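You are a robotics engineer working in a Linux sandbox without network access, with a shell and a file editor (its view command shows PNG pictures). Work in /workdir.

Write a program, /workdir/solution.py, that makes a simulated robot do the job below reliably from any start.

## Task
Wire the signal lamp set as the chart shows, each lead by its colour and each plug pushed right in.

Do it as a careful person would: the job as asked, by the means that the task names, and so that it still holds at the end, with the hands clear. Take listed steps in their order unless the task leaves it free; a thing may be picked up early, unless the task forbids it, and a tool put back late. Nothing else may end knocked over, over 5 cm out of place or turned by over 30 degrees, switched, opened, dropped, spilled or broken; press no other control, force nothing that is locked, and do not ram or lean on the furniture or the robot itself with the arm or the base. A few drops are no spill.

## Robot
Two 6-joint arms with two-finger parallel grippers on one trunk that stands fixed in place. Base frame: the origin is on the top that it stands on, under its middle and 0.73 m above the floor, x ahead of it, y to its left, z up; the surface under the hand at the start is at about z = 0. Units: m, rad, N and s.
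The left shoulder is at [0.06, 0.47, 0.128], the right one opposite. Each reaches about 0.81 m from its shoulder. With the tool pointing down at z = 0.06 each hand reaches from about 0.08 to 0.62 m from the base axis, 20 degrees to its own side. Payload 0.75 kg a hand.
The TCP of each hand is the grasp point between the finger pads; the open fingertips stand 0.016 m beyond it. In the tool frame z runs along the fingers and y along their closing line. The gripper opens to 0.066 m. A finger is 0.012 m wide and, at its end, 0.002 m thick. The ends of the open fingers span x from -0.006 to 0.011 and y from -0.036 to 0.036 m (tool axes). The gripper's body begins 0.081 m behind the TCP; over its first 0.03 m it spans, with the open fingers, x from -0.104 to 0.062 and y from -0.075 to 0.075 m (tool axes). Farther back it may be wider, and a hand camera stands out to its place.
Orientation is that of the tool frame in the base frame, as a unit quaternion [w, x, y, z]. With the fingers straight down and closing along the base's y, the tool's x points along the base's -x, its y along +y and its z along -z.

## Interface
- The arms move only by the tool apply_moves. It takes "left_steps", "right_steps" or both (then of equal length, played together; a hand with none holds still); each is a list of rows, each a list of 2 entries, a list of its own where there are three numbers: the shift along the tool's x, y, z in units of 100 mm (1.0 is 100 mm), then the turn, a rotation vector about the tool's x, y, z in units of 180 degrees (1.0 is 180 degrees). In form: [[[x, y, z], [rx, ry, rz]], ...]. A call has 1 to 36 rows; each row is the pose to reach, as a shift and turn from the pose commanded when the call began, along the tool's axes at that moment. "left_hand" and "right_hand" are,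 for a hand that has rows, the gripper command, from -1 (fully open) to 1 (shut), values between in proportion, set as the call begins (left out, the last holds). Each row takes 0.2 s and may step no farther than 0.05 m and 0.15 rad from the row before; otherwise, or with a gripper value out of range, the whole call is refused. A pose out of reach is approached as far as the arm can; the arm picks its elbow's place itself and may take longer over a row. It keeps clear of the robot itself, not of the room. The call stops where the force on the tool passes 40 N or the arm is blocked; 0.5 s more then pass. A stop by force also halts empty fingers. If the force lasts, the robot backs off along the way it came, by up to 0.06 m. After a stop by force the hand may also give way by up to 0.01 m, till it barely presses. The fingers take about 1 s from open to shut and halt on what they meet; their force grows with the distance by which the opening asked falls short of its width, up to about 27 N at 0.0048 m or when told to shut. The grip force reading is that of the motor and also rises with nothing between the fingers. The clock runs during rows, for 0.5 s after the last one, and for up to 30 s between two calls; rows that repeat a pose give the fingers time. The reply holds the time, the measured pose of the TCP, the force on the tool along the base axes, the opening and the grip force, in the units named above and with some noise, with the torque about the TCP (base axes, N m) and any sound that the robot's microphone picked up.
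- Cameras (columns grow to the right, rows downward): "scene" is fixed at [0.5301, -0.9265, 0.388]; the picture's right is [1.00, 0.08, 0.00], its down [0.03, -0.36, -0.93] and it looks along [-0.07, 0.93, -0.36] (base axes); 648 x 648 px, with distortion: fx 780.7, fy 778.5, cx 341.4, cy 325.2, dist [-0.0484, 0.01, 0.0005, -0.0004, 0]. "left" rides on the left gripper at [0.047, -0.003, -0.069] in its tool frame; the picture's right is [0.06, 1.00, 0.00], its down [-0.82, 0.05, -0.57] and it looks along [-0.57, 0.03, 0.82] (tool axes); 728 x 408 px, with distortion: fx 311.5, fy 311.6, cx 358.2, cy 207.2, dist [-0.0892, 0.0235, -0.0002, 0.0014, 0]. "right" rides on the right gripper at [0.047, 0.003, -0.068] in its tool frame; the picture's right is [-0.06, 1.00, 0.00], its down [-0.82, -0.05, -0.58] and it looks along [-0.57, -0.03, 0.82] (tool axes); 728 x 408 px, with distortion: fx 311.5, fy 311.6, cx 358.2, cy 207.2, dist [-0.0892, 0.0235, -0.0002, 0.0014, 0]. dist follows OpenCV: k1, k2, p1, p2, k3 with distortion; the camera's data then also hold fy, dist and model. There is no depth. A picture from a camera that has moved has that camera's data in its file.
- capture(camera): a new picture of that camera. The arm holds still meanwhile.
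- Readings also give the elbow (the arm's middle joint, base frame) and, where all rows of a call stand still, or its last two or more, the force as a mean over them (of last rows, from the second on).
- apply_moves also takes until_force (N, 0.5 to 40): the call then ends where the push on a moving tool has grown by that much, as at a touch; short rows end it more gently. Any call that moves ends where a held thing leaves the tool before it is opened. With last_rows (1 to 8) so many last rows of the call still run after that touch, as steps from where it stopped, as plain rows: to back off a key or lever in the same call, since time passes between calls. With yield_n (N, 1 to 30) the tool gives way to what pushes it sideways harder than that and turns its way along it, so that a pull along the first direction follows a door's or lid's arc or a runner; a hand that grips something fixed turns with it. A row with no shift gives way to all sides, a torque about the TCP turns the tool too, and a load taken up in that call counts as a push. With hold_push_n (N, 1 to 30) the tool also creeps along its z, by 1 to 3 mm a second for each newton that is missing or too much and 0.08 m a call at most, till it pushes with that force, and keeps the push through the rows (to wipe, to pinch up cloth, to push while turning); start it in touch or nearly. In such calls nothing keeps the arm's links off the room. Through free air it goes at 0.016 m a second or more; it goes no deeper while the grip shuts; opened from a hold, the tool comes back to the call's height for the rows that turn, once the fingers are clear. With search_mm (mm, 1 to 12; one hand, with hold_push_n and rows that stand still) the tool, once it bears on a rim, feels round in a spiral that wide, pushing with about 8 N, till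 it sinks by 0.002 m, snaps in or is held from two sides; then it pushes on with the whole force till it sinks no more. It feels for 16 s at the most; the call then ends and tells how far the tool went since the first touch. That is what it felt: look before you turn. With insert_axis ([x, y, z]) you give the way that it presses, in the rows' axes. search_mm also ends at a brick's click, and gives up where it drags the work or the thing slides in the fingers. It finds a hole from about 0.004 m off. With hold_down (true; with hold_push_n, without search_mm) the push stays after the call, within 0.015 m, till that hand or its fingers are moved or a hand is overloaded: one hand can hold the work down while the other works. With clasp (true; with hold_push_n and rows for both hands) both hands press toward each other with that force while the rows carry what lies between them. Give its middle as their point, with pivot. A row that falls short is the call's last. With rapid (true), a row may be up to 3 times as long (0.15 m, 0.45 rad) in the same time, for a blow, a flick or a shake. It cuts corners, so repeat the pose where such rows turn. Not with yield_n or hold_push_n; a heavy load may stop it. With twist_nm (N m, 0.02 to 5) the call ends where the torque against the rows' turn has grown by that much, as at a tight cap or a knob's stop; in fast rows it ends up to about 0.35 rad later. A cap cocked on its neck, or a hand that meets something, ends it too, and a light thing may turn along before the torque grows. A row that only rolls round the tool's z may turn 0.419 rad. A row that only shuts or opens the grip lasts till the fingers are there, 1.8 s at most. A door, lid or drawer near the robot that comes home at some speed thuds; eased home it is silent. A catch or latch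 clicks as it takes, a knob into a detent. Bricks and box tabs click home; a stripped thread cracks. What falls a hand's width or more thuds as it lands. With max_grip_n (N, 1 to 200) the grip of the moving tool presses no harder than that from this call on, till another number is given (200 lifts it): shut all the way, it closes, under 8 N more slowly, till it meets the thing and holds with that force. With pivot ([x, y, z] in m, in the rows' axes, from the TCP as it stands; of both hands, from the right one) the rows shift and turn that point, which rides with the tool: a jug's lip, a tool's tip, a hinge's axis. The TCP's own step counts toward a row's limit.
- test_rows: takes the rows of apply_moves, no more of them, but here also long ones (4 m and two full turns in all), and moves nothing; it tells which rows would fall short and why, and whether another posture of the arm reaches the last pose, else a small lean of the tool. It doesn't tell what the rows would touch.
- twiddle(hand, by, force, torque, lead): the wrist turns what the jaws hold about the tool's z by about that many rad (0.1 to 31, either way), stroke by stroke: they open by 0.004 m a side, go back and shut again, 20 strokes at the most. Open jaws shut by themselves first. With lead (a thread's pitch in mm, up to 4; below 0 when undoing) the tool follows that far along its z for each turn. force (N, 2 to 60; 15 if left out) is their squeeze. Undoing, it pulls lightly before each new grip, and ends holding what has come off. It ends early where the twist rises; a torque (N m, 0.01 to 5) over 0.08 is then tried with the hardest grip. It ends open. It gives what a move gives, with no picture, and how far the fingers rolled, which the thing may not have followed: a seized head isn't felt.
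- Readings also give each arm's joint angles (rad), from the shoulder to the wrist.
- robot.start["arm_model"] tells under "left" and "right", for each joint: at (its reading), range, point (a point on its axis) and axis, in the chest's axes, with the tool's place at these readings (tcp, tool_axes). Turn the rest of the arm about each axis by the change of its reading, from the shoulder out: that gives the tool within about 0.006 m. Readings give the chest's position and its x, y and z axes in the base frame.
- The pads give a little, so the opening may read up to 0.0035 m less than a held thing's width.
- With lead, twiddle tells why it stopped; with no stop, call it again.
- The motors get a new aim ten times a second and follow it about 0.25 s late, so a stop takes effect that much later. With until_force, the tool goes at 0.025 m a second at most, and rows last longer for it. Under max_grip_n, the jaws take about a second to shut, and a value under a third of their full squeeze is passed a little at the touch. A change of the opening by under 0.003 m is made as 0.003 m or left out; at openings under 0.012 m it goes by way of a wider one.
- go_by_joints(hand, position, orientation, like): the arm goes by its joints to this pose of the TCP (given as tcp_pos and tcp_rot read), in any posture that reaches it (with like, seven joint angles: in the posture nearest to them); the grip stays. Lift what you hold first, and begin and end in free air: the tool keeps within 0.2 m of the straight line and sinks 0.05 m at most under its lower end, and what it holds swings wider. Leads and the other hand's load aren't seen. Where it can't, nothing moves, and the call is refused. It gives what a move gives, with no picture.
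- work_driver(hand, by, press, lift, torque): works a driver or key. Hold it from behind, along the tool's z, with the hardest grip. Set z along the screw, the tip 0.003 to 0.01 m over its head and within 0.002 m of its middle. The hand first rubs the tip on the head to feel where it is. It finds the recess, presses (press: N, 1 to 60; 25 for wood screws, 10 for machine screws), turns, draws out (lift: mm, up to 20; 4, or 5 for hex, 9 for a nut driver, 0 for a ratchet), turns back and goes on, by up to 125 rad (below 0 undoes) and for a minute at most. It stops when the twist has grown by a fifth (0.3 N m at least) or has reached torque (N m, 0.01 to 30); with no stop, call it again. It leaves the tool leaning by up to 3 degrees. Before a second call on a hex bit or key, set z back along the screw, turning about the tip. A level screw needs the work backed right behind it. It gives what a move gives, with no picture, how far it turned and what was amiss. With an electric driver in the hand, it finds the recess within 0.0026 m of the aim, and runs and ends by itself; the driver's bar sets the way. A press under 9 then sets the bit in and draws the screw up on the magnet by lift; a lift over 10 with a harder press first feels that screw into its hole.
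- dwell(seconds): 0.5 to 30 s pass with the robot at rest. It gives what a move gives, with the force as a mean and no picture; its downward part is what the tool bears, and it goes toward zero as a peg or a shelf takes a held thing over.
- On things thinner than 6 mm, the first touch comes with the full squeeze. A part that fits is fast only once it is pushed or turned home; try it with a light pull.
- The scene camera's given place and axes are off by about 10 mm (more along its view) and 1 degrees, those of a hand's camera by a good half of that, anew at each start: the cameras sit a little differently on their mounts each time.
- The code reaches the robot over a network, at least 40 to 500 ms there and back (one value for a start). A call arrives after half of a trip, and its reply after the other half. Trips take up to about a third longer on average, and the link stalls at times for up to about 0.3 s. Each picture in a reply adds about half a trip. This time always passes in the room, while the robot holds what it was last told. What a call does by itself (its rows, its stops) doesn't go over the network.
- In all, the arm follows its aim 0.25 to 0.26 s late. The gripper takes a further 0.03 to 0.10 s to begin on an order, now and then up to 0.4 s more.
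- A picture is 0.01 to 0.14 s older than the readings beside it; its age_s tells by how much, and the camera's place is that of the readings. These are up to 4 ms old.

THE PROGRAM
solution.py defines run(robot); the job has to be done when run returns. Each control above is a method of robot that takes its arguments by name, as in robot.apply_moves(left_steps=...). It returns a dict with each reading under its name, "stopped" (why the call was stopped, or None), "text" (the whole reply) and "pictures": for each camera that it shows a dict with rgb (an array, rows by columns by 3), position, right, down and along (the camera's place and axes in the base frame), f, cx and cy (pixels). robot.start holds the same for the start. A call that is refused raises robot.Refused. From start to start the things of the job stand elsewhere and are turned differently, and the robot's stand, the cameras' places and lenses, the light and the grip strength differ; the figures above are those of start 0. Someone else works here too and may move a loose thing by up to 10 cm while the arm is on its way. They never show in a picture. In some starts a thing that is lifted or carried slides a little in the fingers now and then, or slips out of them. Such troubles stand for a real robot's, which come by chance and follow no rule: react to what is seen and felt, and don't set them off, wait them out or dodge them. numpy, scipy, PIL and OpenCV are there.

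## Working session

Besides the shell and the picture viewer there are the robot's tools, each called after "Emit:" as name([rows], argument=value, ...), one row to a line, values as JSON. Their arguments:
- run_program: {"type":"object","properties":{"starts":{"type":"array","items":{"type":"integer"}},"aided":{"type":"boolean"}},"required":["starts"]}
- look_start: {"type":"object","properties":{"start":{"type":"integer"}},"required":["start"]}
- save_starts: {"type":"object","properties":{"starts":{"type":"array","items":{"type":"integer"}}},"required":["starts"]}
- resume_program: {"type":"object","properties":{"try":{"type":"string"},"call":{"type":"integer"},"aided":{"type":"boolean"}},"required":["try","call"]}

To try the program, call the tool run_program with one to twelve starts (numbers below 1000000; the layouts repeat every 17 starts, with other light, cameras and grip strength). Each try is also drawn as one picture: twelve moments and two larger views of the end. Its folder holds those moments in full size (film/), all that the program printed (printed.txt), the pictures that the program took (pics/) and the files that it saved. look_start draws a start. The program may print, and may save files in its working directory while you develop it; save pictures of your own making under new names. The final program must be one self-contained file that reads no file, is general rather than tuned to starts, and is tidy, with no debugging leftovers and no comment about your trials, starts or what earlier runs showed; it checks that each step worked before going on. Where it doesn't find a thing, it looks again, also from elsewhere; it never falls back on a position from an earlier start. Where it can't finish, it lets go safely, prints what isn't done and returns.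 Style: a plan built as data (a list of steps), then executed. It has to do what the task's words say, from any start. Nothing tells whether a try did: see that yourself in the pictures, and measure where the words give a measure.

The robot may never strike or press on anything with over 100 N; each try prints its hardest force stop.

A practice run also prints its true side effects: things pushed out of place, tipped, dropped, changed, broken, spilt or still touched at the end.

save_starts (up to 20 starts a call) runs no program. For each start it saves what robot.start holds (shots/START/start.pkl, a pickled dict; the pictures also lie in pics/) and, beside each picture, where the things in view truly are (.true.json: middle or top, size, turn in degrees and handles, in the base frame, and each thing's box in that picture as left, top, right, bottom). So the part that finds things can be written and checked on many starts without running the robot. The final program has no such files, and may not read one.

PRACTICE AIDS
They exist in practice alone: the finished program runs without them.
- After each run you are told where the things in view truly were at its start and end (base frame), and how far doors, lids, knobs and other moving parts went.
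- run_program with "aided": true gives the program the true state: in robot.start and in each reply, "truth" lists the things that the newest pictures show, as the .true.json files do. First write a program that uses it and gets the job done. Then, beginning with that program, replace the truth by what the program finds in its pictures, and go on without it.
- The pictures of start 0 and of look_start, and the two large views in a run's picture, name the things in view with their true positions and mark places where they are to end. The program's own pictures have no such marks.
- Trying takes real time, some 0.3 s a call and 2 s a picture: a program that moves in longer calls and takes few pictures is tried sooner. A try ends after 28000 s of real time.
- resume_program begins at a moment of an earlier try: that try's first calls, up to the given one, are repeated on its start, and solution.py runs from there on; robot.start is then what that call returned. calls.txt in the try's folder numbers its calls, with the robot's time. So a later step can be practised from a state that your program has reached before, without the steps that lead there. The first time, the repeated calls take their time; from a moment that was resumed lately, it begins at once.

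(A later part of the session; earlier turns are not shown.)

```bash
cd /workdir && cat src/d_hand.py src/e_bench.py
```

```text
# ---------------------------------------------------------------- the hands

OPEN = 0.066
FRICTION = np.radians([0.28, 0.7, 0.36, 0.3, 0.4, 0.45])    # how far each joint trails its command
STIFFNESS = np.array([80, 220, 240, 35, 75, 15])            # of each joint, N m per rad


class Hand:
    """One arm. Poses given to it are true ones; it allows for joint offsets and friction."""

    def __init__(self, robot, side):
        self.robot, self.side, self.sign = robot, side, 1 if side == "left" else -1
        self.model = robot.start["arm_model"][side]
        self.linkage = Linkage(self.model, np.array(robot.start["chest position"]))
        self.offsets = np.zeros(6)      # true joint angles less the read ones
        self.lead = np.zeros(6)         # commanded joint angles less the read ones
        self.held = None                # the plug in the fingers, in tool axes
        self.shut_at = 0.0              # the opening at which the fingers last came to rest
        self.snaps = 0                  # how many snaps were heard while this hand moved
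        self.note(robot.start)
        self.given = self.mount = inverse(self.read) @ camera_pose(self.capture())
        self.mounts = []

    def capture(self):
        return self.robot.capture(camera=self.side)["pictures"][self.side]

    def note(self, reply):
        axes = np.eye(3)
        for axis, angle, at in zip(self.model["axis"], reply[f"{self.side}_joint angles"], self.model["at"]):
            axes = axes @ turn(np.multiply(axis, angle - at))
        axes = Rotation.from_matrix(axes @ np.transpose(self.model["tool_axes"])).as_matrix()
        self.read = pose(reply[f"{self.side}_tcp_pos"], axes)
        self.width = reply[f"{self.side}_grip_width"]
        self.force = np.array(reply[f"{self.side}_ft_force"])
        self.snaps += "snap" in reply["text"]

    def shifted(self, tool, offsets):
        q = self.linkage.joints(tool)
        return self.linkage.tool(q + offsets) @ inverse(self.linkage.tool(q)) @ tool

    @property
    def tool(self):
        return self.shifted(self.read, self.offsets)

    @property
    def command(self):
        return self.shifted(self.read, self.lead)

    @property
    def has_body(self):
        """Whether the fingers have shut on something as thick as a plug's body."""
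        return 0.009 < self.width < 0.0135

    def slack(self, tool):
        return min(self.linkage.slack(tool), self.linkage.slack(self.shifted(tool, -self.offsets)))

    def look(self, learn_mount=False):
        view = View(self.capture())
        if learn_mount:
            mount, share = fit_mount(view, self.given, self.width)
            if share > 0.75:
                self.mounts.append(mount)
                axes = Rotation.from_matrix([mount[:3, :3] for mount in self.mounts]).mean().as_matrix()
                self.mount = pose(np.mean(self.mounts, axis=0)[:3, 3], axes)
        view.frame = self.tool @ self.mount
        hide_fingers(view, self.mount, self.width)
        return view

    def find_held(self, view, colour):
        """The held plug as a view of this hand's camera shows it."""
        view = copy(view)
        view.frame = self.mount
        return find_held(view, colour, self.held)

    def play(self, commands, width=None, **options):
        """Sends commanded poses as rows."""
        if width is not None:
            options[f"{self.side}_hand"] = float(1 - 2 * width / OPEN)
        poses = [self.command]
        for command in commands:
            before = poses[-1]
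            step = inverse(before) @ command
            change = np.r_[step[:3, 3], turn_of(step)]
            count = int(max(np.linalg.norm(change[:3]) / 0.045, np.linalg.norm(change[3:]) / 0.14)) + 1
            poses += [before @ nudge(change * (k + 1) / count) for k in range(count)]
        for i in range(0, len(poses) - 1, 36):
            steps = [inverse(poses[i]) @ command for command in poses[i + 1:i + 37]]
            rows = [[(step[:3, 3] * 10).tolist(), (turn_of(step) / np.pi).tolist()] for step in steps]
            reply = self.robot.apply_moves(**{f"{self.side}_steps": rows}, **options)
            self.note(reply)
            self.lead = self.linkage.joints(poses[i] @ steps[-1]) - self.linkage.joints(self.read)
            stopped = reply["stopped"] or ("out of reach" in reply["text"] and "out of reach")
            if stopped:
                self.lead = np.zeros(6)
            if self.held and self.width < self.shut_at - 0.0025:
                self.held = None
                raise Trouble("the plug slipped from the fingers")
            if stopped:
                raise Trouble(f"the {self.side} hand was stopped: {stopped}")

    def follow(self, way, touching=False, **options):
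        """Goes through poses as they are read, each joint's command leading it by its friction."""
        now, lead, commands = self.linkage.joints(self.read), self.lead, []
        for tool in way + way[-1:] * 2:
            q = self.linkage.joints(tool)
            lead = np.clip(lead + 8 * (q - now), -FRICTION, FRICTION)
            commands.append(self.shifted(tool, lead))
            now = q
        self.play(commands, **options)
        if not touching:
            self.lead = lead

    def line(self, first, last, step):
        """Poses along a way: straight where it is short, else as the joints turn evenly."""
        whole, turning = inverse(first) @ last, np.abs(self.linkage.joints(last) - self.linkage.joints(first))
        change = np.r_[whole[:3, 3], turn_of(whole)]
        count = int(max(np.linalg.norm(change[:3]) / step, np.linalg.norm(change[3:]) / 0.09,
                        turning.max() / 0.1)) + 1
        return [first @ nudge(change * k / count) if turning.max() < 0.6
                else self.linkage.between(first, last, k / count) for k in range(1, count)] + [last]

    def move(self, *tools, step=0.025, **options):
        stops = [self.read] + [self.shifted(tool, -self.offsets) for tool in tools]
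        self.follow([tool for leg in zip(stops, stops[1:]) for tool in self.line(*leg, step)], **options)

    def raised(self, tool, height):
        """The pose with the fingertips at least that high, drawn in as the reach asks."""
        rise = height - carry(tool, PAD)[2]
        return self.linkage.drawn_in(pose(rise * UP) @ tool) if rise > 0 else tool

    def leaned(self, tool):
        """The pose, leaned about the fingertips toward the shoulder as far as the reach asks."""
        tip = carry(tool, PAD)
        hinge = unit(np.cross(tip - self.linkage.shoulder, UP))
        leans = [nudge([0, 0, 0, *hinge * angle], tip) @ tool for angle in np.radians(np.arange(0, 61, 5))]
        return cheapest((np.linalg.norm(carry(lean, PAD) - tip) + 0.001 * number + 0.1 * max(3 - self.slack(lean), 0), lean)
                        for number, lean in enumerate(map(self.linkage.drawn_in, leans)))

    def travel(self, tool, height=0.16, **options):
        """Goes up, across and down."""
        self.move(self.raised(self.tool, height), self.raised(tool, height), tool, **options)

    def trace(self, point, places, **options):
        """Takes a point of the tool through places close by, the wrist's joints staying as they are."""
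        levers = self.linkage.levers(self.linkage.joints(self.read), point)[:3]
        changes = (places - carry(self.tool, point)) @ np.linalg.inv(levers)
        self.follow([self.shifted(self.read, np.r_[change, 0, 0, 0]) for change in changes], **options)

    def shift(self, point, place):
        """Eases a point of the tool to a place close by."""
        self.trace(point, place + np.linspace(0.8, 0, 5)[:, None] ** 2 * (carry(self.tool, point) - place))

    def settle(self, point, place, within, tries=3):
        """Shifts again while the point is off its place; its height counts half."""
        for _ in range(tries):
            if np.linalg.norm((place - carry(self.tool, point)) * [1, 1, 0.5]) > within:
                self.shift(point, place)

    def grip(self, width, force=200):
        self.play([self.command], width, max_grip_n=force)
        self.shut_at = self.width

    def let_go(self, width):
        self.held = None
        self.grip(width)

    def let_up(self):
        """Stops bearing on what the fingers touch."""
        self.play([self.read] * 2)

    def shove(self, point, place, push):
        """Pushes down with a force while steering a point of the tool to stay over a place."""
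        levers = self.linkage.levers(self.linkage.joints(self.read), point)
        way = (place - carry(self.tool, point)) * LEVEL - 0.001 * UP
        change = np.r_[way @ np.linalg.inv(levers[:3]), 0, 0, 0]
        lead = np.clip(4 * change, -FRICTION, FRICTION) - push * levers @ UP / STIFFNESS
        self.play([self.shifted(self.read, change + lead)] * 3)

    def bear_down(self, force, commands, **options):
        self.play(commands, hold_push_n=force, insert_axis=(-self.command[2, :3]).tolist(), **options)
        self.lead = self.linkage.levers(self.linkage.joints(self.read)) @ -self.force / STIFFNESS


# ------------------------------------------------------- what is known so far

def gripper_hull(width):
    """Points on the gripper's outside (tool axes), the fingertips first."""
    half = width / 2
    corners = np.array([[-0.0016, half + 0.001, 0.016], [0.0084, half + 0.001, 0.016],
                        [-0.006, half + 0.007, 0.004], [0.011, half + 0.007, 0.004],
                        [-0.011, half + 0.014, -0.01], [0.014, half + 0.014, -0.01],
                        [-0.018, half + 0.024, -0.03], [0.018, half + 0.024, -0.03],
                        [-0.022, half + 0.036, -0.055], [0.022, half + 0.036, -0.055],
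                        *grid([-0.035, 0.0, 0.035], [0.0, 0.025, 0.05, 0.075], [-0.081, -0.11]),
                        *grid([0.04, 0.062], [0.0, 0.02], [-0.066, -0.095]),
                        *grid([-0.07, -0.104], [0.0, 0.022], [-0.094, -0.12]),
                        *grid([-0.035, 0.035], [0.035], [-0.15, -0.2, -0.23])])
    return np.stack([corners, corners * [1, -1, 1]], axis=1).reshape(-1, 3)


# Lamp, battery, buzzer and key, and the set's base: middle (x, y), half size (x, y) and top.
BLOCKS = np.array([[-0.035, -0.147, 0.025, 0.025, 0.089], [-0.035, -0.049, 0.025, 0.04, 0.078],
                   [-0.035, 0.049, 0.027, 0.027, 0.07], [-0.035, 0.147, 0.035, 0.045, 0.078],
                   [0.0, 0.0, *SET_HALF, SET_Z]])


class Bench:
    """Where the set and the chart stand and how the arms' readings are off, kept up by each look."""

    def __init__(self, hands):
        self.hands = hands
        self.state = np.zeros(15)       # the set's x, y and turn; each arm's joint offsets
        self.doubt = np.diag(np.r_[0.3, 0.3, 0.5, np.tile(np.radians([0.6, 0.6, 0.8, 2, 2, 2]), 2)] ** 2)
        self.set = self.chart = None
        self.shifted = False            # whether the set has moved since it was last seen as a whole
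        self.filled = {}                # socket: colour

    def socket(self, index):
        return carry(self.set, SOCKETS[index])

    def seated(self, index, gap=-PIN):
        """A plug upright over a socket, its tip a gap above it."""
        return Plug(self.socket(index) + (BODY_MIDDLE + gap) * UP, -UP)

    def loosen(self, by):
        """Allows for the set having slid by about so much."""
        self.doubt[:3, :3] += np.diag(np.array([by, by, 5 * by]) ** 2)

    def learn(self, hand, view, sighting):
        """A Kalman update from the set as one hand's camera saw it."""
        own = 3 + 6 * self.hands.index(hand) + np.arange(6)
        seen = hand.mount @ inverse(view.frame) @ sighting.frame
        pivot = carry(inverse(sighting.frame), sighting.pivot)

        def error(state):
            off = inverse(nudge([*state[:2], 0, 0, 0, state[2]])) @ hand.shifted(hand.read, state[own]) @ seen
            return np.r_[carry(off, pivot) - pivot, turn_of(off)]

        if self.set is None:
            self.state[:3] = *sighting.frame[:2, 3], np.radians(heading_of(sighting.frame[:3, 0]))
        now = error(self.state)
        slopes = np.column_stack([error(self.state + step) - now for step in np.eye(15) * 1e-5]) / 1e-5
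        self.doubt[own, own] += np.radians([0.04, 0.06, 0.08, 0.1, 0.15, 0.1]) ** 2
        away = np.linalg.norm(sighting.pivot - view.frame[:3, 3])
        noise = np.diag(np.repeat([0.003 * away, 0.008 + 0.3 / sighting.hits], 3) ** 2)
        if now @ np.linalg.solve(slopes @ self.doubt @ slopes.T + noise, now) > 40:
            self.loosen(np.linalg.norm(now[:2]) + abs(now[5]) / 5)
        gain = self.doubt @ slopes.T @ np.linalg.inv(slopes @ self.doubt @ slopes.T + noise)
        self.state -= gain @ now
        self.doubt -= gain @ slopes @ self.doubt
        self.set = nudge([*self.state[:2], 0, 0, 0, self.state[2]])
        for arm, offsets in zip(self.hands, self.state[3:].reshape(2, 6)):
            arm.offsets = offsets.copy()
        view.frame = hand.tool @ hand.mount

    def observe(self, hand, view, widely=False):
        """Looks for the set in a hand's view and learns from it. Tells whether it was there."""
        for index in self.filled:
            hide_plug(view, self.seated(index))
        if hand.held:
            hide_plug(view, hand.held.moved(hand.tool))
        if widely:
            frames = slid(pose([0.43, 0, 0]), span(0.16, 0.01), span(0.25, 0.0125), span(0.49, 0.07))
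            sighting = find_face(view, SET_FACE, frames, tries=6)
            if sighting and sighting.hits < max(100, 3 * sighting.misses):
                sighting = None
        else:
            sighting = best_sighting([fit_face(view, SET_FACE, self.set, 0.004)])
            if not sighting or sighting.hits < 4 * sighting.misses:
                frames = slid(self.set, span(0.005, 0.005), span(0.005, 0.005), [0])
                around = slid(self.set, span(0.024, 0.006), span(0.024, 0.006), span(0.07, 0.035))
                sighting = best_sighting([fit_face(view, SET_FACE, frame, 0.006) for frame in frames]
                                         + [sighting, find_face(view, SET_FACE, around)])
        if sighting:
            before = self.set
            self.learn(hand, view, sighting)
            self.shifted = not widely and (self.shifted or np.abs(carry(self.set - before, SOCKETS)).max() > 0.006)
        return sighting is not None

    def clearance(self, hand, tool, width, socket=None):
        """The least gap from a hand in this pose to the set, its plugs, the board and the chart."""
        hull = carry(tool, gripper_hull(width))
        points = carry(inverse(self.set), hull)
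        plugs = [[*SOCKETS[index, :2], 0.006, 0.006, SET_Z + 0.045] for index in self.filled if index != socket]
        blocks = np.array([*BLOCKS, *plugs])
        beyond = np.dstack([np.abs(points[:, None, :2] - blocks[:, :2]) - blocks[:, 2:4],
                            points[:, None, 2] - blocks[:, 4]])
        gaps = [np.min(np.linalg.norm(np.maximum(beyond, 0), axis=2) + np.minimum(beyond.max(axis=2), 0)),
                points[12:, 2].min() - BOARD_Z]
        if self.chart is not None:
            elbow, wrist, _ = hand.linkage.links(hand.linkage.joints(tool))
            arm = np.vstack([np.linspace(hand.linkage.shoulder, elbow, 10), np.linspace(elbow, wrist, 10)])
            for part, thickness in ((hull, 0.01), (arm, 0.035)):
                on_sheet = carry(inverse(self.chart @ SHEET), part) + [SHEET_HALF[0], 0, 0]
                beyond = np.maximum(np.abs(on_sheet) - [*SHEET_HALF, 0], 0)
                gaps.append(np.linalg.norm(beyond, axis=1).min() - thickness)
        return min(gaps)

    def strain(self, hand, tool, width, socket=None):
        """A cost for a pose that is near the arm's limits or near things; infinite if it can't be."""
        slack = hand.slack(tool)
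        gap = self.clearance(hand, tool, width, socket) if slack > 0 else 0
        if gap <= 0:
            return np.inf
        elbow = np.degrees(hand.linkage.joints(tool)[2])
        return np.maximum([10 - slack, 16 - 1000 * gap, 40 - elbow], 0) ** 2 @ [0.15, 0.15, 0.07]
```

```bash
cd /workdir && cat src/c_plug.py src/x_log.py src/x_main.py
```

```text
# --------------------------------------------------------- seeing the plugs

COLOURS = ("red", "black", "yellow", "blue")
PIN, BODY_END, PLUG_END = 0.017, 0.045, 0.057       # along the plug, from the pin's tip
BODY_MIDDLE = (PIN + BODY_END) / 2
BODY_RADIUS, CORD_RADIUS = 0.006, 0.002
# The eight-sided body, the sleeve, the pin and the cord's start, as rings: place and radius.
PLUG_PARTS = ([(PIN, 0.0054), (0.018, 0.0065), (BODY_END, 0.0065), (0.048, 0.0043)],
              [(0.048, 0.0035), (PLUG_END, 0.0027)],
              [(0.0, 0.0005), (0.0018, 0.002), (PIN, 0.002)],
              [(PLUG_END, 0.0024), (0.065, 0.003)])


class Plug:
    """A plug's pose: the middle of its body and the way its pin points."""

    def __init__(self, middle, axis, score=0.0):
        self.middle, self.axis, self.score = np.asarray(middle, float), unit(axis), score

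    def at(self, from_tip):
        return self.middle + (BODY_MIDDLE - from_tip) * self.axis

    def moved(self, frame):
        return Plug(carry(frame, self.middle), frame[:3, :3] @ self.axis, self.score)

    def from_tip(self, point):
        return BODY_MIDDLE - (point - self.middle) @ self.axis

    def frame(self, across):
        x = unit(np.cross(across, self.axis))
        return pose(self.middle, np.column_stack([x, np.cross(self.axis, x), self.axis]))

    @property
    def angle(self):
        """Of a plug in tool axes: the degrees from the fingers' line to the pin, toward the camera."""
        return np.degrees(np.arctan2(self.axis[0], self.axis[2]))

    @property
    def depth(self):
        """Of a plug in tool axes: how far its axis lies from the pads' middle, toward the camera."""
        return (self.middle - PAD) @ np.cross([0, 1, 0], self.axis)


def gripped(from_tip, angle, deeper=0.0):
    """A plug in tool axes, held so far from its tip and at that angle to the fingers."""
    axis = turn([0, np.radians(angle), 0]) @ UP
    return Plug(PAD + (from_tip - BODY_MIDDLE) * axis + deeper * np.cross([0, 1, 0], axis), axis)


def holding(plug, across, held):
    """The tool pose that holds a plug in this way, the fingers closing along a given line."""
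    return plug.frame(across) @ inverse(held.frame([0, 1, 0]))


def likeness(rgb, colour):
    """How much each pixel looks like a lead of this colour, from 0 to 1."""
    r, g, b = np.moveaxis(rgb, -1, 0)
    if colour == "red":
        return ramp((r - g - np.abs(g - b)) / (r + g + 20), 0.08, 0.25)
    if colour == "blue":
        return ramp((b - r) / (b + r + 20), 0.18, 0.34)
    if colour == "yellow":
        return ramp((g - b - 0.9 * np.abs(r - g)) / (g + b + 20), 0.2, 0.36)
    return ramp(-rgb.max(axis=-1), -112, -80)


TINTS = {"red": (0.8, -1.2, 0), "blue": (-1, 0, 1), "yellow": (0, 0.6, -1.2), "black": (-0.4, -0.4, -0.2)}


def plug_probes():
    """Places in and round a plug's picture: from the tip, sideways, and the part each belongs to."""
    parts = [grid(np.linspace(PIN + 0.002, BODY_END - 0.001, 8), [-0.0046, -0.002, 0.002, 0.0046]),
             grid(np.linspace(0.049, 0.061, 4), [0.0]),
             grid(np.linspace(PIN + 0.002, BODY_END, 6), [-0.0085, 0.0085]),
             grid([0.004, 0.009], [-0.004, 0.0, 0.004]),
             grid([0.052, 0.056], [-0.006, 0.006]),
             grid([0.004, 0.007, 0.01, 0.013], [0.0])]
    return np.vstack(parts), np.repeat(np.arange(len(parts)), [len(part) for part in parts])


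PLUG_PROBES = plug_probes()


def match_plugs(view, like, middles, axes):
    """For each candidate pose of a plug, how well its colour and its bright pin bear it out (1 at best)."""
    places, part = PLUG_PROBES
    members = np.eye(6)[part]
    shine = ramp(cv2.morphologyEx(blur(view.rgb.min(axis=2), 1.0), cv2.MORPH_TOPHAT, disc(7)), 8, 25)
    image = np.dstack([like * view.clear, shine * view.clear, view.clear])
    scores = []
    for i in range(0, len(middles), 4000):
        middle, axis = middles[i:i + 4000, None], axes[i:i + 4000, None]
        side = unit(np.cross(middle - view.frame[:3, 3], axis))
        points = middle + (BODY_MIDDLE - places[:, :1]) * axis + places[:, 1:] * side
        alike, bright, weight = np.moveaxis(sample(image, view.project(points)), -1, 0)
        values = np.where(part == 5, bright, alike) + (1 - weight) * np.where(part < 2, 0.4, 0.15)
        scores.append(values @ members / members.sum(axis=0) @ [0.63, 0.2, -0.5, -0.3, -0.25, 0.17])
    return np.concatenate(scores)


def corners_of(rings):
    """The corners of an eight-sided body in a plug's frame."""
    angles = np.radians(np.arange(22.5, 360, 45))
    return np.array([[r * np.cos(a), r * np.sin(a), BODY_MIDDLE - at] for at, r in rings for a in angles])


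def silhouette(view, frame):
    """Points on a plug's outline in its own frame, points a little farther round, and which are the pin's."""
    hulls = []
    for corners in map(corners_of, PLUG_PARTS):
        pixels = view.project(carry(frame, corners)).astype(np.float32)
        order = cv2.convexHull(pixels, returnPoints=False).ravel()
        hulls.append((corners[order], pixels[order]))
    rows = []
    for part, (corners, pixels) in enumerate(hulls[:3]):
        others = [hull[1] for hull in hulls if hull[1] is not pixels]
        for i in range(len(corners)):
            step, seen_step = corners[i] - corners[i - 1], pixels[i] - pixels[i - 1]
            count = int(np.sqrt(np.linalg.norm(seen_step)) + 0.3) * (np.linalg.norm(seen_step) > 2)
            for share in (np.arange(count) + 0.5) / max(count, 1):
                pixel = (pixels[i - 1] + share * seen_step).tolist()
                if all(cv2.pointPolygonTest(other, pixel, True) < -1 for other in others):
                    rows.append((corners[i - 1] + share * step, corners[i], part == 2))
    return map(np.array, zip(*rows))


def fit_plug(view, colour, frame, spread, reaches=(5, 3, 2, 2)):
    """Fits a plug to the picture's edges, from a guess of its frame that is good to the spread."""
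    soft = blur(view.rgb, 0.7)
    change = np.zeros(6)
    for some in (reaches[:2], reaches[2:]):
        points, onward, on_pin = silhouette(view, frame @ nudge(change))

        def outline(change):
            placed = frame @ nudge(change)
            pixels = view.project(carry(placed, points))
            return pixels, sideways(pixels, view.project(carry(placed, onward)))

        def field(probes):
            rgb = sample(soft, probes)
            mirrored = np.linalg.norm(rgb - rgb[:, -1:], axis=2)
            return np.where(on_pin[:, None], 0.6 * mirrored, rgb @ TINTS[colour])

        change, seen, fits = fit_outline(field, view.clear, outline, np.zeros(6), spread, some, 12, change)
    plug = Plug([0, 0, 0], UP, np.sum(seen & fits) / max(np.sum(seen), 12)).moved(frame @ nudge(change))
    plug.dbg = (outline(change), seen, fits, change)
    return plug


def ridges(view, like, height, radii):
    """Level poses, in all headings, along the middle of what is alike and about so thick."""
    thickness = cv2.distanceTransform((like * view.clear > 0.5).astype(np.uint8), cv2.DIST_L2, 5)
    pixels = np.argwhere((thickness > 1.3) & (thickness > 0.85 * ndimage.maximum_filter(thickness, 7)))[:, ::-1]
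    places = view.at_height(pixels, height) if len(pixels) else np.zeros((0, 3))
    pixel = carry(inverse(view.frame), places)[:, 2] / view.focal[0]
    radius = thickness[pixels[:, 1], pixels[:, 0]] * pixel * (pixel < 0.0022)
    places = np.unique(np.round(places[(radius > radii[0]) & (radius < radii[1])] / 0.002), axis=0) * 0.002
    ways = np.array([turn(angle * UP)[0] for angle in np.radians(np.arange(0, 360, 10))])
    return np.repeat(places, len(ways), axis=0), np.tile(ways, (len(places), 1))


def match_cords(view, like, middles, axes):
    """For each candidate pose of a short piece of cord, how well its colour bears it out (1 at best)."""
    probes = grid(span(0.016, 0.004), [-0.006, 0, 0.006])
    points = middles[:, None] + probes[:, :1] * axes[:, None] + probes[:, 1:] * np.cross(UP, axes)[:, None]
    return sample(like * view.clear, view.project(points)) @ np.tile([-1, 1, -1], 9) / 9


def candidates(view, colour, height, radii, match):
    """Level poses of a thing of a colour, and their scores. Black is tried at several depths, to tell it from shade."""
    found = [([UP], [UP], [0.0])]
    for gain in (0.7, 1, 1.25, 1.6) if colour == "black" else (1,):
        like = likeness(gain * blur(view.rgb, 0.7), colour)
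        middles, axes = ridges(view, like, height, radii)
        if len(middles):
            found.append((middles, axes, match(view, like, middles, axes)))
    return map(np.concatenate, zip(*found))


def find_cords(view, colour, height):
    """Short straight pieces of a cord of a colour, as if they lay at a height."""
    middles, axes, scores = candidates(view, colour, height, (0.0008, 0.0036), match_cords)
    found = []
    while scores.max() > 0.7:
        found.append(Plug(middles[scores.argmax()], axes[scores.argmax()], scores.max()))
        scores[np.linalg.norm(middles - found[-1].middle, axis=1) < 0.02] = -1
    return found


def find_plugs(view, colour, height, least=0.55):
    """The plugs of a colour that lie about level at a height."""
    middles, axes, scores = candidates(view, colour, height, (0.0038, 0.011), match_plugs)
    found = []
    while len(found) < 4 and scores.max() > least:
        middle, axis, score = middles[scores.argmax()], axes[scores.argmax()], scores.max()
        scores[np.linalg.norm(middles - middle, axis=1) < 0.011] = -1
        scores[(np.linalg.norm(np.cross(middles - middle, axis), axis=1) < 0.008)
               & (np.abs((middles - middle) @ axis) < 0.025)] = -1
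        plug = fit_plug(view, colour, Plug(middle, axis).frame(UP), [0.004, 0.002, 0.004, 0.05, 0.15, 0.1])
        plug.score = min(score, plug.score + 0.25)
        if plug.score > least:
            found.append(plug)
    return found


def find_held(view, colour, expected):
    """The plug between the fingers, seen in tool axes; it may have slid or turned since it was."""
    def surprise(plug):
        return (4 * abs(plug.from_tip(PAD) - expected.from_tip(PAD)) + 0.003 * abs(plug.angle - expected.angle)
                + 10 * abs(plug.depth - expected.depth))

    first = expected.frame([0, 1, 0])
    slips = grid(span(0.0045, 0.0015), span(0.016, 0.001), span(0.72, 0.06))
    frames = np.array([nudge([*(first[:3, :3] @ [x, 0, z]), 0, angle, 0], PAD) @ first for x, z, angle in slips])
    points, onward, on_pin = silhouette(view, first)
    pixels, farther = (view.project(each @ frames[:, :3, :3].transpose(0, 2, 1) + frames[:, None, :3, 3])
                       for each in (points, onward))
    image = np.dstack([blur(view.rgb, 1.0), view.clear])
    inner, outer = (sample(image, pixels + away * sideways(pixels, farther)) for away in (-2.5, 2.5))
    steps, shown = (inner - outer)[..., :3], inner[..., 3] * outer[..., 3]
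    contrast = np.where(on_pin, 0.6 * np.linalg.norm(steps, axis=2), steps @ TINTS[colour])
    scores = np.mean(shown * ramp(contrast, 5, 40) + 0.5 * (1 - shown), axis=1) - np.abs(slips) @ [5, 2, 0.1]
    guesses = [first]
    for _ in range(6):
        guesses.append(frames[scores.argmax()])
        scores[np.abs(pixels - pixels[scores.argmax()]).max(axis=(1, 2)) < 5] = -9
    fits = [fit_plug(view, colour, guess, [0.003, 0.001, 0.003, 0.02, 0.07, 0.1], (4, 3, 2, 2)) for guess in guesses]
    best = max(fits, key=lambda plug: plug.score - surprise(plug))
    unmoved = fit_plug(view, colour, first, [1e-4, 2e-4, 1e-4, 0.005, 0.002, 0.1], (3, 2, 2))
    return best if best.score > max(0.5, min(expected.score, unmoved.score + 0.1)) else expected


def stands(view, colour, socket):
    """Whether a plug of a colour stands in a socket."""
    middles = socket + grid(span(0.006, 0.002), span(0.006, 0.002), np.arange(BODY_MIDDLE - PIN, BODY_MIDDLE, 0.002))
    scores = match_plugs(view, likeness(blur(view.rgb, 0.8), colour), middles, np.tile(-UP, (len(middles), 1)))
    return scores.max() > 0.45


def cord_near_pin(view, frame, socket):
    """Whether a cord shows where a plug in this frame, going on into its socket, would trap it."""
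    mouth = Plug(socket + BODY_MIDDLE * UP, -UP).frame([0, 1, 0])
    room = view.clear * view.covered(carry(mouth, corners_of([(0, RING), (0.013, RING)])), 7)
    for place, rings in ((frame, PLUG_PARTS[0]), (frame, PLUG_PARTS[2]), (mouth, [(-0.001, RING), (0.002, RING)])):
        room *= 1 - view.covered(carry(place, corners_of(rings)), 3)
    cords = [cv2.morphologyEx(likeness(blur(view.rgb, 0.7), colour).round(), cv2.MORPH_OPEN, disc(2))
             for colour in COLOURS]
    return np.sum(room * cords) > 50


def hide_plug(view, plug):
    view.hide(carry(plug.frame([0.6, 0.64, 0.48]), grid([-0.007, 0.007], [-0.007, 0.007], [-0.026, 0.015])))


import pickle, inspect, time, traceback
from copy import deepcopy
np.set_printoptions(precision=4,suppress=True,linewidth=200)
TROUBLES=[];MOST=5;LOG=[];MOVES=[];STATES={};NOTES=[];J=[None];COL=[None]
def say(*a): NOTES.append(' '.join(str(x) for x in a))
class Spy:
    def __init__(s,r,n=0): s.r=r;s.start=r.start;s.Refused=r.Refused;s.n=n;s.clock=0
    def capture(s,camera):
        J[0] and keep(J[0]);r=s.r.capture(camera=camera);s.n+=1;d=dict(r['pictures'][camera]);d['rgb']=cv2.imencode('.jpg',d['rgb'],[cv2.IMWRITE_JPEG_QUALITY,97,cv2.IMWRITE_JPEG_SAMPLING_FACTOR,cv2.IMWRITE_JPEG_SAMPLING_FACTOR_444])[1]
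        e=dict(cam=camera,pic=d,truth=r.get('truth'),tag=tag(),n=s.n)
        if J[0]:
            e.update(set=J[0].bench.set,filled=dict(J[0].bench.filled))
            for h in J[0].hands:
                if h.side==camera:e.update(read=h.read,tool=h.tool,width=h.width,mount=h.mount,given=h.given,held=h.held and (h.held.middle,h.held.axis))
        LOG.append(e);say(s.n,'PIC',len(LOG)-1,camera,e['tag']);return r
    def apply_moves(s,**k):
        J[0] and keep(J[0]);r=s.r.apply_moves(**k);s.n+=1;h='left' if 'left_steps' in k else 'right';s.clock=r['clock']
        MOVES.append(dict(n=s.n,side=h,tag=tag(),args=k,reply={a:b for a,b in r.items() if a.startswith(h) or a=='clock'}))
        ex=[l[:150] for l in r['text'].split('\n') if not l.startswith(('left_','right_','chest','clock','left joints','right joints','stops so far'))]
        say(s.n,h[0],tag(),len(k[h+'_steps']),r[h+'_tcp_pos'],'F',r[h+'_ft_force'],'w',r[h+'_grip_width'],round(r[h+'_gripper_force']),*ex);return r
def tag():
    f=inspect.currentframe().f_back.f_back;o=[]
    while f and f.f_code.co_name not in('main','run'):o.append(f.f_code.co_name);f=f.f_back
    return '/'.join(n for n in o[::-1] if n not in('play','follow','capture','look','w','move','execute','attempt','<genexpr>','trace'))
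def spy(cls,name,after):
    f=getattr(cls,name) if cls else globals()[name]
    def w(*a,**k):
        r=f(*a,**k);after(r,*a,**k);return r
    setattr(cls,name,w) if cls else globals().__setitem__(name,w)
TS=[None]
def truth_of(col,p):
    for e in LOG:
        for x in e['truth'] or []:
            if x['name']=='signal lamp set':TS[0]=pose([*x['centre'][:2],0],turn([0,0,np.radians(x['yaw']-90)]))
    T=[x for x in LOG[-1]['truth'] or [] if x['name']==col+' plug']
    if not T or TS[0] is None:return 'tilt %.0f'%angle_between(p.axis,-UP)
    p=p.moved(TS[0]@inverse(J[0].bench.set))
    x=min(T,key=lambda x:np.linalg.norm(x['centre']-p.at(.0285)))
    return 'err %s tilt %.0f/%s z%s'%(((p.at(.0285)-x['centre'])*1e3).round(1),angle_between(p.axis,-UP),x['tilt'],x['centre'][2])
_tr=Hand.trace
def trace(h,pt,pl,**k):
    q=h.linkage.joints(h.read);l=h.lead[:3]/FRICTION[:3];want=(pl[-1]-carry(h.tool,pt))@np.linalg.inv(h.linkage.levers(q,pt)[:3]);_tr(h,pt,pl,**k)
    say('   off',((carry(h.tool,pt)-pl[-1])*1e3).round(1))
Hand.trace=trace
spy(Hand,'shove',lambda r,h,pt,pl,f:say('   %dN'%f,((carry(h.tool,pt)-pl)*1e3).round(1)))
spy(Job,'choose_plug',lambda r,j,*a:say('   pick',r[0].side,r[2],'q',np.degrees(r[0].linkage.joints(r[3])).round(),'lean %.0f'%np.degrees(np.arcsin(r[3][2,1]))))
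def hs(p): return '%.1f@%.0f d%.1f s%.2f'%(p.from_tip(PAD)*1e3,p.angle,(p.middle-PAD)@np.cross([0,1,0],p.axis)*1e3,p.score)
spy(None,'find_held',lambda r,v,c,e:say('   held',hs(e),'->',hs(r)))
spy(Job,'check_grip',lambda r,j,h,c,*a,**k:h.held and say('   grip',r,truth_of(c,h.held.moved(h.tool)),'tip',(carry(inverse(j.bench.set)@h.tool,h.held.at(0))*1e3).round(1)))
spy(Job,'loose_plugs',lambda r,j,v,c,*a,**k:[say('   ',c,(1e3*carry(inverse(j.bench.set),p.middle)).round().astype(int),'h%.0f s%.2f'%(heading_of(p.axis),p.score)) for p in r if c==COL[0]])
spy(Job,'enter',lambda r,*a:say('   entered',*r))
_learn=Bench.learn
def learn(b,h,v,s):
    d=0 if b.set is None else ((s.pivot-carry(b.set@inverse(s.frame),s.pivot))*1e3).round(1)
    _learn(b,h,v,s);say('   face %d/%d'%(s.hits,s.misses),d,'set',b.state[:2],round(np.degrees(b.state[2]),1),np.degrees(h.offsets).round(1))
Bench.learn=learn
def keep(job):
    STATES[job.robot.n]=deepcopy(dict(job={k:v for k,v in vars(job).items() if k not in('robot','hands','bench')},bench={k:v for k,v in vars(job.bench).items() if k!='hands'},hands=[{k:v for k,v in vars(h).items() if k not in('robot','linkage','model','text')} for h in job.hands]))
def plain(x):
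    if isinstance(x,Plug):return 'Plug(%s,%s,%r)'%(x.middle.tolist(),x.axis.tolist(),float(x.score))
    if isinstance(x,np.ndarray):return 'np.array(%s)'%x.tolist()
    if isinstance(x,np.generic):return repr(x.item())
    if isinstance(x,dict):return '{'+','.join(plain(k)+':'+plain(v) for k,v in x.items())+'}'
    if isinstance(x,(list,tuple)):return '['+','.join(map(plain,x))+']'
    return repr(x)
def step(name):
    f=getattr(Job,name)
    def w(j,*a):
        COL[0]=a and a[0];keep(j);say('==',j.robot.n,name,*a)
        try: return f(j,*a)
        except Trouble as t:
            say('!!',t);print(j.robot.n,end=' ');TROUBLES.append(t)
            if len(TROUBLES)>=MOST:raise RuntimeError(str(t))
            raise
    setattr(Job,name,w)
for n in('find_set','read_chart','pick','make_upright','plug_in','push_home'):step(n)
_init=Job.__init__
def init(j,r):
    _init(j,r);J[0]=j
    if RESTORE:
        vars(j).update(RESTORE['job']);vars(j.bench).update(RESTORE['bench'])
        for h,d in zip(j.hands,RESTORE['hands']):vars(h).update(d)
Job.__init__=init
RESTORE=None;AT=0;main=run
def run(robot):
    try: main(Spy(robot,AT))
    except Exception: print(traceback.format_exc()[-600 if len(TROUBLES)<MOST else -90:])
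    finally:
        pickle.dump(LOG,open('log.pkl','wb'));pickle.dump(MOVES,open('moves.pkl','wb'));open('notes.txt','w').write('\n'.join(NOTES)+'\n');pickle.dump({k:plain(v) for k,v in STATES.items()},open('states.pkl','wb'))
        print('home',J[0].home,'filled',len(J[0].bench.filled),'pics',len(LOG))
_ex=execute
def execute(job,step):
    if RESTORE and (step.arguments[1] in job.bench.filled if step.arguments else job.wiring or (step.actions==['find_set'] and job.bench.set is not None)):return True
    return _ex(job,step)
```

```bash
cd /workdir && cat src/a_base.py
```

```text
from collections import namedtuple
from copy import copy

import cv2
import numpy as np
from scipy import ndimage
from scipy.spatial.transform import Rotation

UP = np.array([0.0, 0.0, 1.0])
LEVEL = np.array([1.0, 1.0, 0.0])
PAD = np.array([0.0, 0.0, 0.0125])          # where the fingertips hold a thing (tool axes)


class Trouble(Exception):
    """A step did not work out."""


def cheapest(options):
    """Of (cost, choice) pairs, the choice with the least finite cost, else None."""
    cost, choice = min(options, key=lambda option: option[0], default=(np.inf, None))
    return choice if np.isfinite(cost) else None


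def thriftiest(options, more):
    """The least (cost, choice) once more(choice) is added, which is worked out only where it matters."""
    best = (np.inf, None)
    for cost, choice in sorted(options, key=lambda option: option[0]):
        if cost < best[0]:
            best = min(best, (cost + more(choice), choice), key=lambda option: option[0])
    return best


# ---------------------------------------------------------------- geometry

def unit(v):
    v = np.asarray(v, float)
    return v / np.maximum(np.linalg.norm(v, axis=-1, keepdims=True), 1e-12)


def turn(rotvec):
    return cv2.Rodrigues(np.array(rotvec, float))[0]


def turn_of(matrix):
    return Rotation.from_matrix(matrix[:3, :3]).as_rotvec()


def pose(place=(0, 0, 0), axes=None):
    frame = np.eye(4)
    frame[:3, 3] = place
    if axes is not None:
        frame[:3, :3] = axes
    return frame


def inverse(frame):
    return pose(-frame[:3, :3].T @ frame[:3, 3], frame[:3, :3].T)


def carry(frame, points):
    return np.asarray(points, float) @ frame[:3, :3].T + frame[:3, 3]


def nudge(change, about=(0, 0, 0)):
    """The motion that turns by change[3:] about a point and shifts by change[:3]."""
    axes = turn(change[3:])
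    return pose(np.add(about, change[:3]) - axes @ about, axes)


def aim(heading, tilt, roll=0.0):
    """Tool axes: fingers tilted from straight down toward a heading, camera below (degrees)."""
    heading, tilt, roll = np.radians([heading, tilt, roll])
    return turn([0, 0, heading]) @ turn([0, np.pi - tilt, 0]) @ turn([0, 0, roll])


def put(point, place, axes):
    """The tool pose with these axes that has a point of the tool at a place."""
    return pose(np.asarray(place) - axes @ point, axes)


def heading_of(v):
    return np.degrees(np.arctan2(v[1], v[0]))


def angle_between(a, b):
    return np.degrees(np.arccos(np.clip(unit(a) @ unit(b), -1, 1)))


def wrap(degrees):
    return (degrees + 180) % 360 - 180


# -------------------------------------------------------------- kinematics

class Linkage:
    """An arm's joints: swing, upper arm's rise, elbow, forearm roll, wrist bend, tool roll."""

    LOW = np.radians([-170, 5, 16, -170, 16, -170])
    HIGH = np.radians([170, 170, 160, 170, 120, 170])

    def __init__(self, model, chest):
        points = np.array(model["point"])
        self.shoulder = points[1] + chest
        self.upper = np.linalg.norm(points[3] - points[1])
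        self.fore = np.linalg.norm(points[5] - points[3])
        self.hand = np.linalg.norm(np.array(model["tcp"]) - points[5])

    def links(self, q):
        """Elbow, wrist and tool pose at these joint angles."""
        axes = turn([0, 0, q[0]]) @ turn([0, -q[1], 0])
        elbow = self.shoulder + self.upper * axes[:, 0]
        axes = axes @ turn([0, q[2], 0])
        wrist = elbow + self.fore * axes[:, 0]
        axes = axes @ turn([q[3], 0, 0]) @ turn([0, q[4], 0]) @ turn([q[5], 0, 0])
        tool = pose(wrist + self.hand * axes[:, 0], axes @ turn([0, np.pi / 2, 0]))
        return elbow, wrist, tool

    def tool(self, q):
        return self.links(q)[2]

    def joints(self, tool):
        """Joint angles for a tool pose; the elbow comes out straight where it is too far."""
        reach = tool[:3, 3] - self.hand * tool[:3, 2] - self.shoulder
        span = np.linalg.norm(reach)
        cosine = (span ** 2 - self.upper ** 2 - self.fore ** 2) / (2 * self.upper * self.fore)
        elbow = np.arccos(np.clip(cosine, -1, 1))
        rise = np.arcsin(reach[2] / span) + np.arctan2(
            self.fore * np.sin(elbow), self.upper + self.fore * np.cos(elbow))
        swing = np.arctan2(reach[1], reach[0])
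        forearm = turn([0, 0, swing]) @ turn([0, elbow - rise, 0])
        w = forearm.T @ tool[:3, :3] @ turn([0, -np.pi / 2, 0])
        return np.array([swing, rise, elbow, np.arctan2(w[1, 0], -w[2, 0]),
                         np.arccos(np.clip(w[0, 0], -1, 1)), np.arctan2(w[0, 1], w[0, 2])])

    def slack(self, tool):
        """Degrees left to the nearest joint limit; negative where the pose is out of reach."""
        q = self.joints(tool)
        return np.degrees(min(np.min(q - self.LOW), np.min(self.HIGH - q)))

    def levers(self, q, point=PAD):
        """How a point of the tool moves with each joint, a row for each."""
        place = carry(self.tool(q), point)
        return np.array([carry(self.tool(q + step), point) - place for step in np.eye(6) * 1e-5]) / 1e-5

    def drawn_in(self, tool):
        """The pose, shifted level toward the shoulder as far as it lies beyond an easy reach."""
        reach = tool[:3, 3] - self.hand * tool[:3, 2] - self.shoulder
        level = np.sqrt((0.985 * (self.upper + self.fore)) ** 2 - reach[2] ** 2)
        return pose(reach * LEVEL * min(level / np.hypot(*reach[:2]) - 1, 0)) @ tool

    def between(self, first, last, share):
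        """A pose on the way by the joints, no lower than the straight way would be."""
        q = (1 - share) * self.joints(first) + share * self.joints(last)
        tool = self.tool(q)
        sag = (1 - share) * first[2, 3] + share * last[2, 3] - tool[2, 3]
        q[1] += max(sag, 0) / np.hypot(*(tool[:3, 3] - self.shoulder)[:2])
        return self.tool(q)


# ---------------------------------------------------------------- pictures

def camera_pose(picture):
    axes = np.column_stack([picture["right"], picture["down"], picture["along"]])
    return pose(picture["position"], Rotation.from_matrix(axes).as_matrix())


class View:
    """A picture with its lens, and the camera's pose in the frame that is worked in."""

    def __init__(self, picture, frame=None):
        self.rgb = np.asarray(picture["rgb"], np.float32)
        self.focal = np.array([picture["f"], picture.get("fy", picture["f"])])
        self.centre = np.array([picture["cx"], picture["cy"]])
        self.dist = np.array(picture.get("dist", np.zeros(5)), float)
        self.frame = camera_pose(picture) if frame is None else frame
        self.clear = np.ones(self.rgb.shape[:2], np.float32)

    def project(self, points, frame=None):
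        p = carry(inverse(self.frame if frame is None else frame), points)
        depth = np.maximum(p[..., 2], 1e-4)
        x, y = p[..., 0] / depth, p[..., 1] / depth
        r2 = np.minimum(x * x + y * y, 3.0)
        k1, k2, p1, p2, k3 = self.dist
        radial = 1 + r2 * (k1 + r2 * (k2 + r2 * k3))
        xc, yc = np.clip(x, -2, 2), np.clip(y, -2, 2)
        bent = np.stack([x * radial + 2 * p1 * xc * yc + p2 * (r2 + 2 * xc * xc),
                         y * radial + 2 * p2 * xc * yc + p1 * (r2 + 2 * yc * yc)], -1)
        return bent * self.focal + self.centre

    def at_height(self, pixels, height):
        """Where the rays through some pixels reach a height."""
        flat = (np.asarray(pixels, float).reshape(-1, 1, 2) - self.centre) / self.focal
        xy = cv2.undistortPoints(flat, np.eye(3), self.dist).reshape(-1, 2)
        rays, eye = np.column_stack([xy, np.ones(len(xy))]) @ self.frame[:3, :3].T, self.frame[:3, 3]
        return eye + rays * (height - eye[2]) / rays[:, 2:]

    def covered(self, corners, margin=0):
        """The pixels that a body with these corners covers, with so many more round them."""
        mask = np.zeros_like(self.clear)
        if carry(inverse(self.frame), corners)[:, 2].min() > 0.02:
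            cv2.fillConvexPoly(mask, cv2.convexHull(np.round(self.project(corners)).astype(np.int32)), 1)
        return cv2.dilate(mask, disc(margin))

    def hide(self, corners):
        self.clear *= 1 - self.covered(corners)


def sample(image, pixels):
    """Values of an image at pixels (any shape, x and y last); zero outside it."""
    flat = np.clip(pixels, -9, 9999).reshape(-1, 2).astype(np.float32)
    padded = np.zeros((-(-len(flat) // 1024) * 1024, 2), np.float32)
    padded[:len(flat)] = flat
    values = cv2.remap(image, padded.reshape(-1, 1024, 2), None, cv2.INTER_LINEAR)
    return values.reshape(len(padded), -1)[:len(flat)].reshape(pixels.shape[:-1] + image.shape[2:])


def blur(image, sigma):
    return cv2.GaussianBlur(image, (0, 0), sigma)


def disc(radius):
    return cv2.getStructuringElement(cv2.MORPH_ELLIPSE, (2 * radius + 1, 2 * radius + 1))


def ramp(value, low, high):
    return np.clip((value - low) / (high - low), 0, 1).astype(np.float32)


def fit_outline(field, clear, outline, start, spread, reaches, contrast, now=None):
    """Moves a model till its outline lies on the edges where a field falls off.

    outline(parameters) gives pixels on the outline and their outward normals. Returns the
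    parameters and, for each point, whether it is in view and whether it lies on an edge.
    """
    start, spread = np.array(start, float), np.array(spread, float)
    now = start if now is None else now
    for reach in reaches:
        points, normals = outline(now)
        offsets = np.arange(-reach - 1.5, reach + 1.6, 0.5)
        probes = points[:, None] + offsets[:, None] * normals[:, None]
        values = field(probes)
        free = sample(clear, probes) > 0.99
        fall = (values[:, :-4] - values[:, 4:]) * (free[:, :-4] & free[:, 4:])
        offsets = offsets[2:-2]
        peaks = (fall[:, 1:-1] >= fall[:, :-2]) & (fall[:, 1:-1] >= fall[:, 2:])
        appeal = np.minimum(fall[:, 1:-1], 3 * contrast) * np.exp(-0.7 * (offsets[1:-1] / reach) ** 2)
        best = np.argmax(appeal * peaks, axis=1) + 1
        rows = np.arange(len(points))
        before, peak, after = fall[rows, best - 1], fall[rows, best], fall[rows, best + 1]
        fine = np.clip((after - before) / np.maximum(2 * peak - before - after, 1e-6), -1, 1) / 4
        edges = points + (offsets[best] + fine)[:, None] * normals
        trust = ramp(peak, 0.4 * contrast, contrast) * peaks[rows, best - 1]
        slopes = np.column_stack([
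            np.sum((outline(now + step)[0] - points) * normals, 1) / 0.01
            for step in np.diag(spread * 0.01)])
        gaps = np.sum((edges - points) * normals, 1)
        change = np.zeros(len(now))
        for _ in range(4):
            weight = trust / (1 + ((gaps - slopes @ change) / (0.3 * reach)) ** 2)
            change = np.linalg.solve(slopes.T @ (slopes * weight[:, None]) + np.eye(len(now)),
                                     slopes.T @ (weight * gaps) + (start - now) / spread)
        now = now + change * spread
    on_edge = (trust > 0.5) & (np.abs(gaps - slopes @ change) < 1.2)
    return now, free.all(axis=1), on_edge


def sideways(first, second):
    """Unit normals on the left of the picture's steps from first to second."""
    step = unit(second - first)
    return np.stack([step[..., 1], -step[..., 0]], -1)
```

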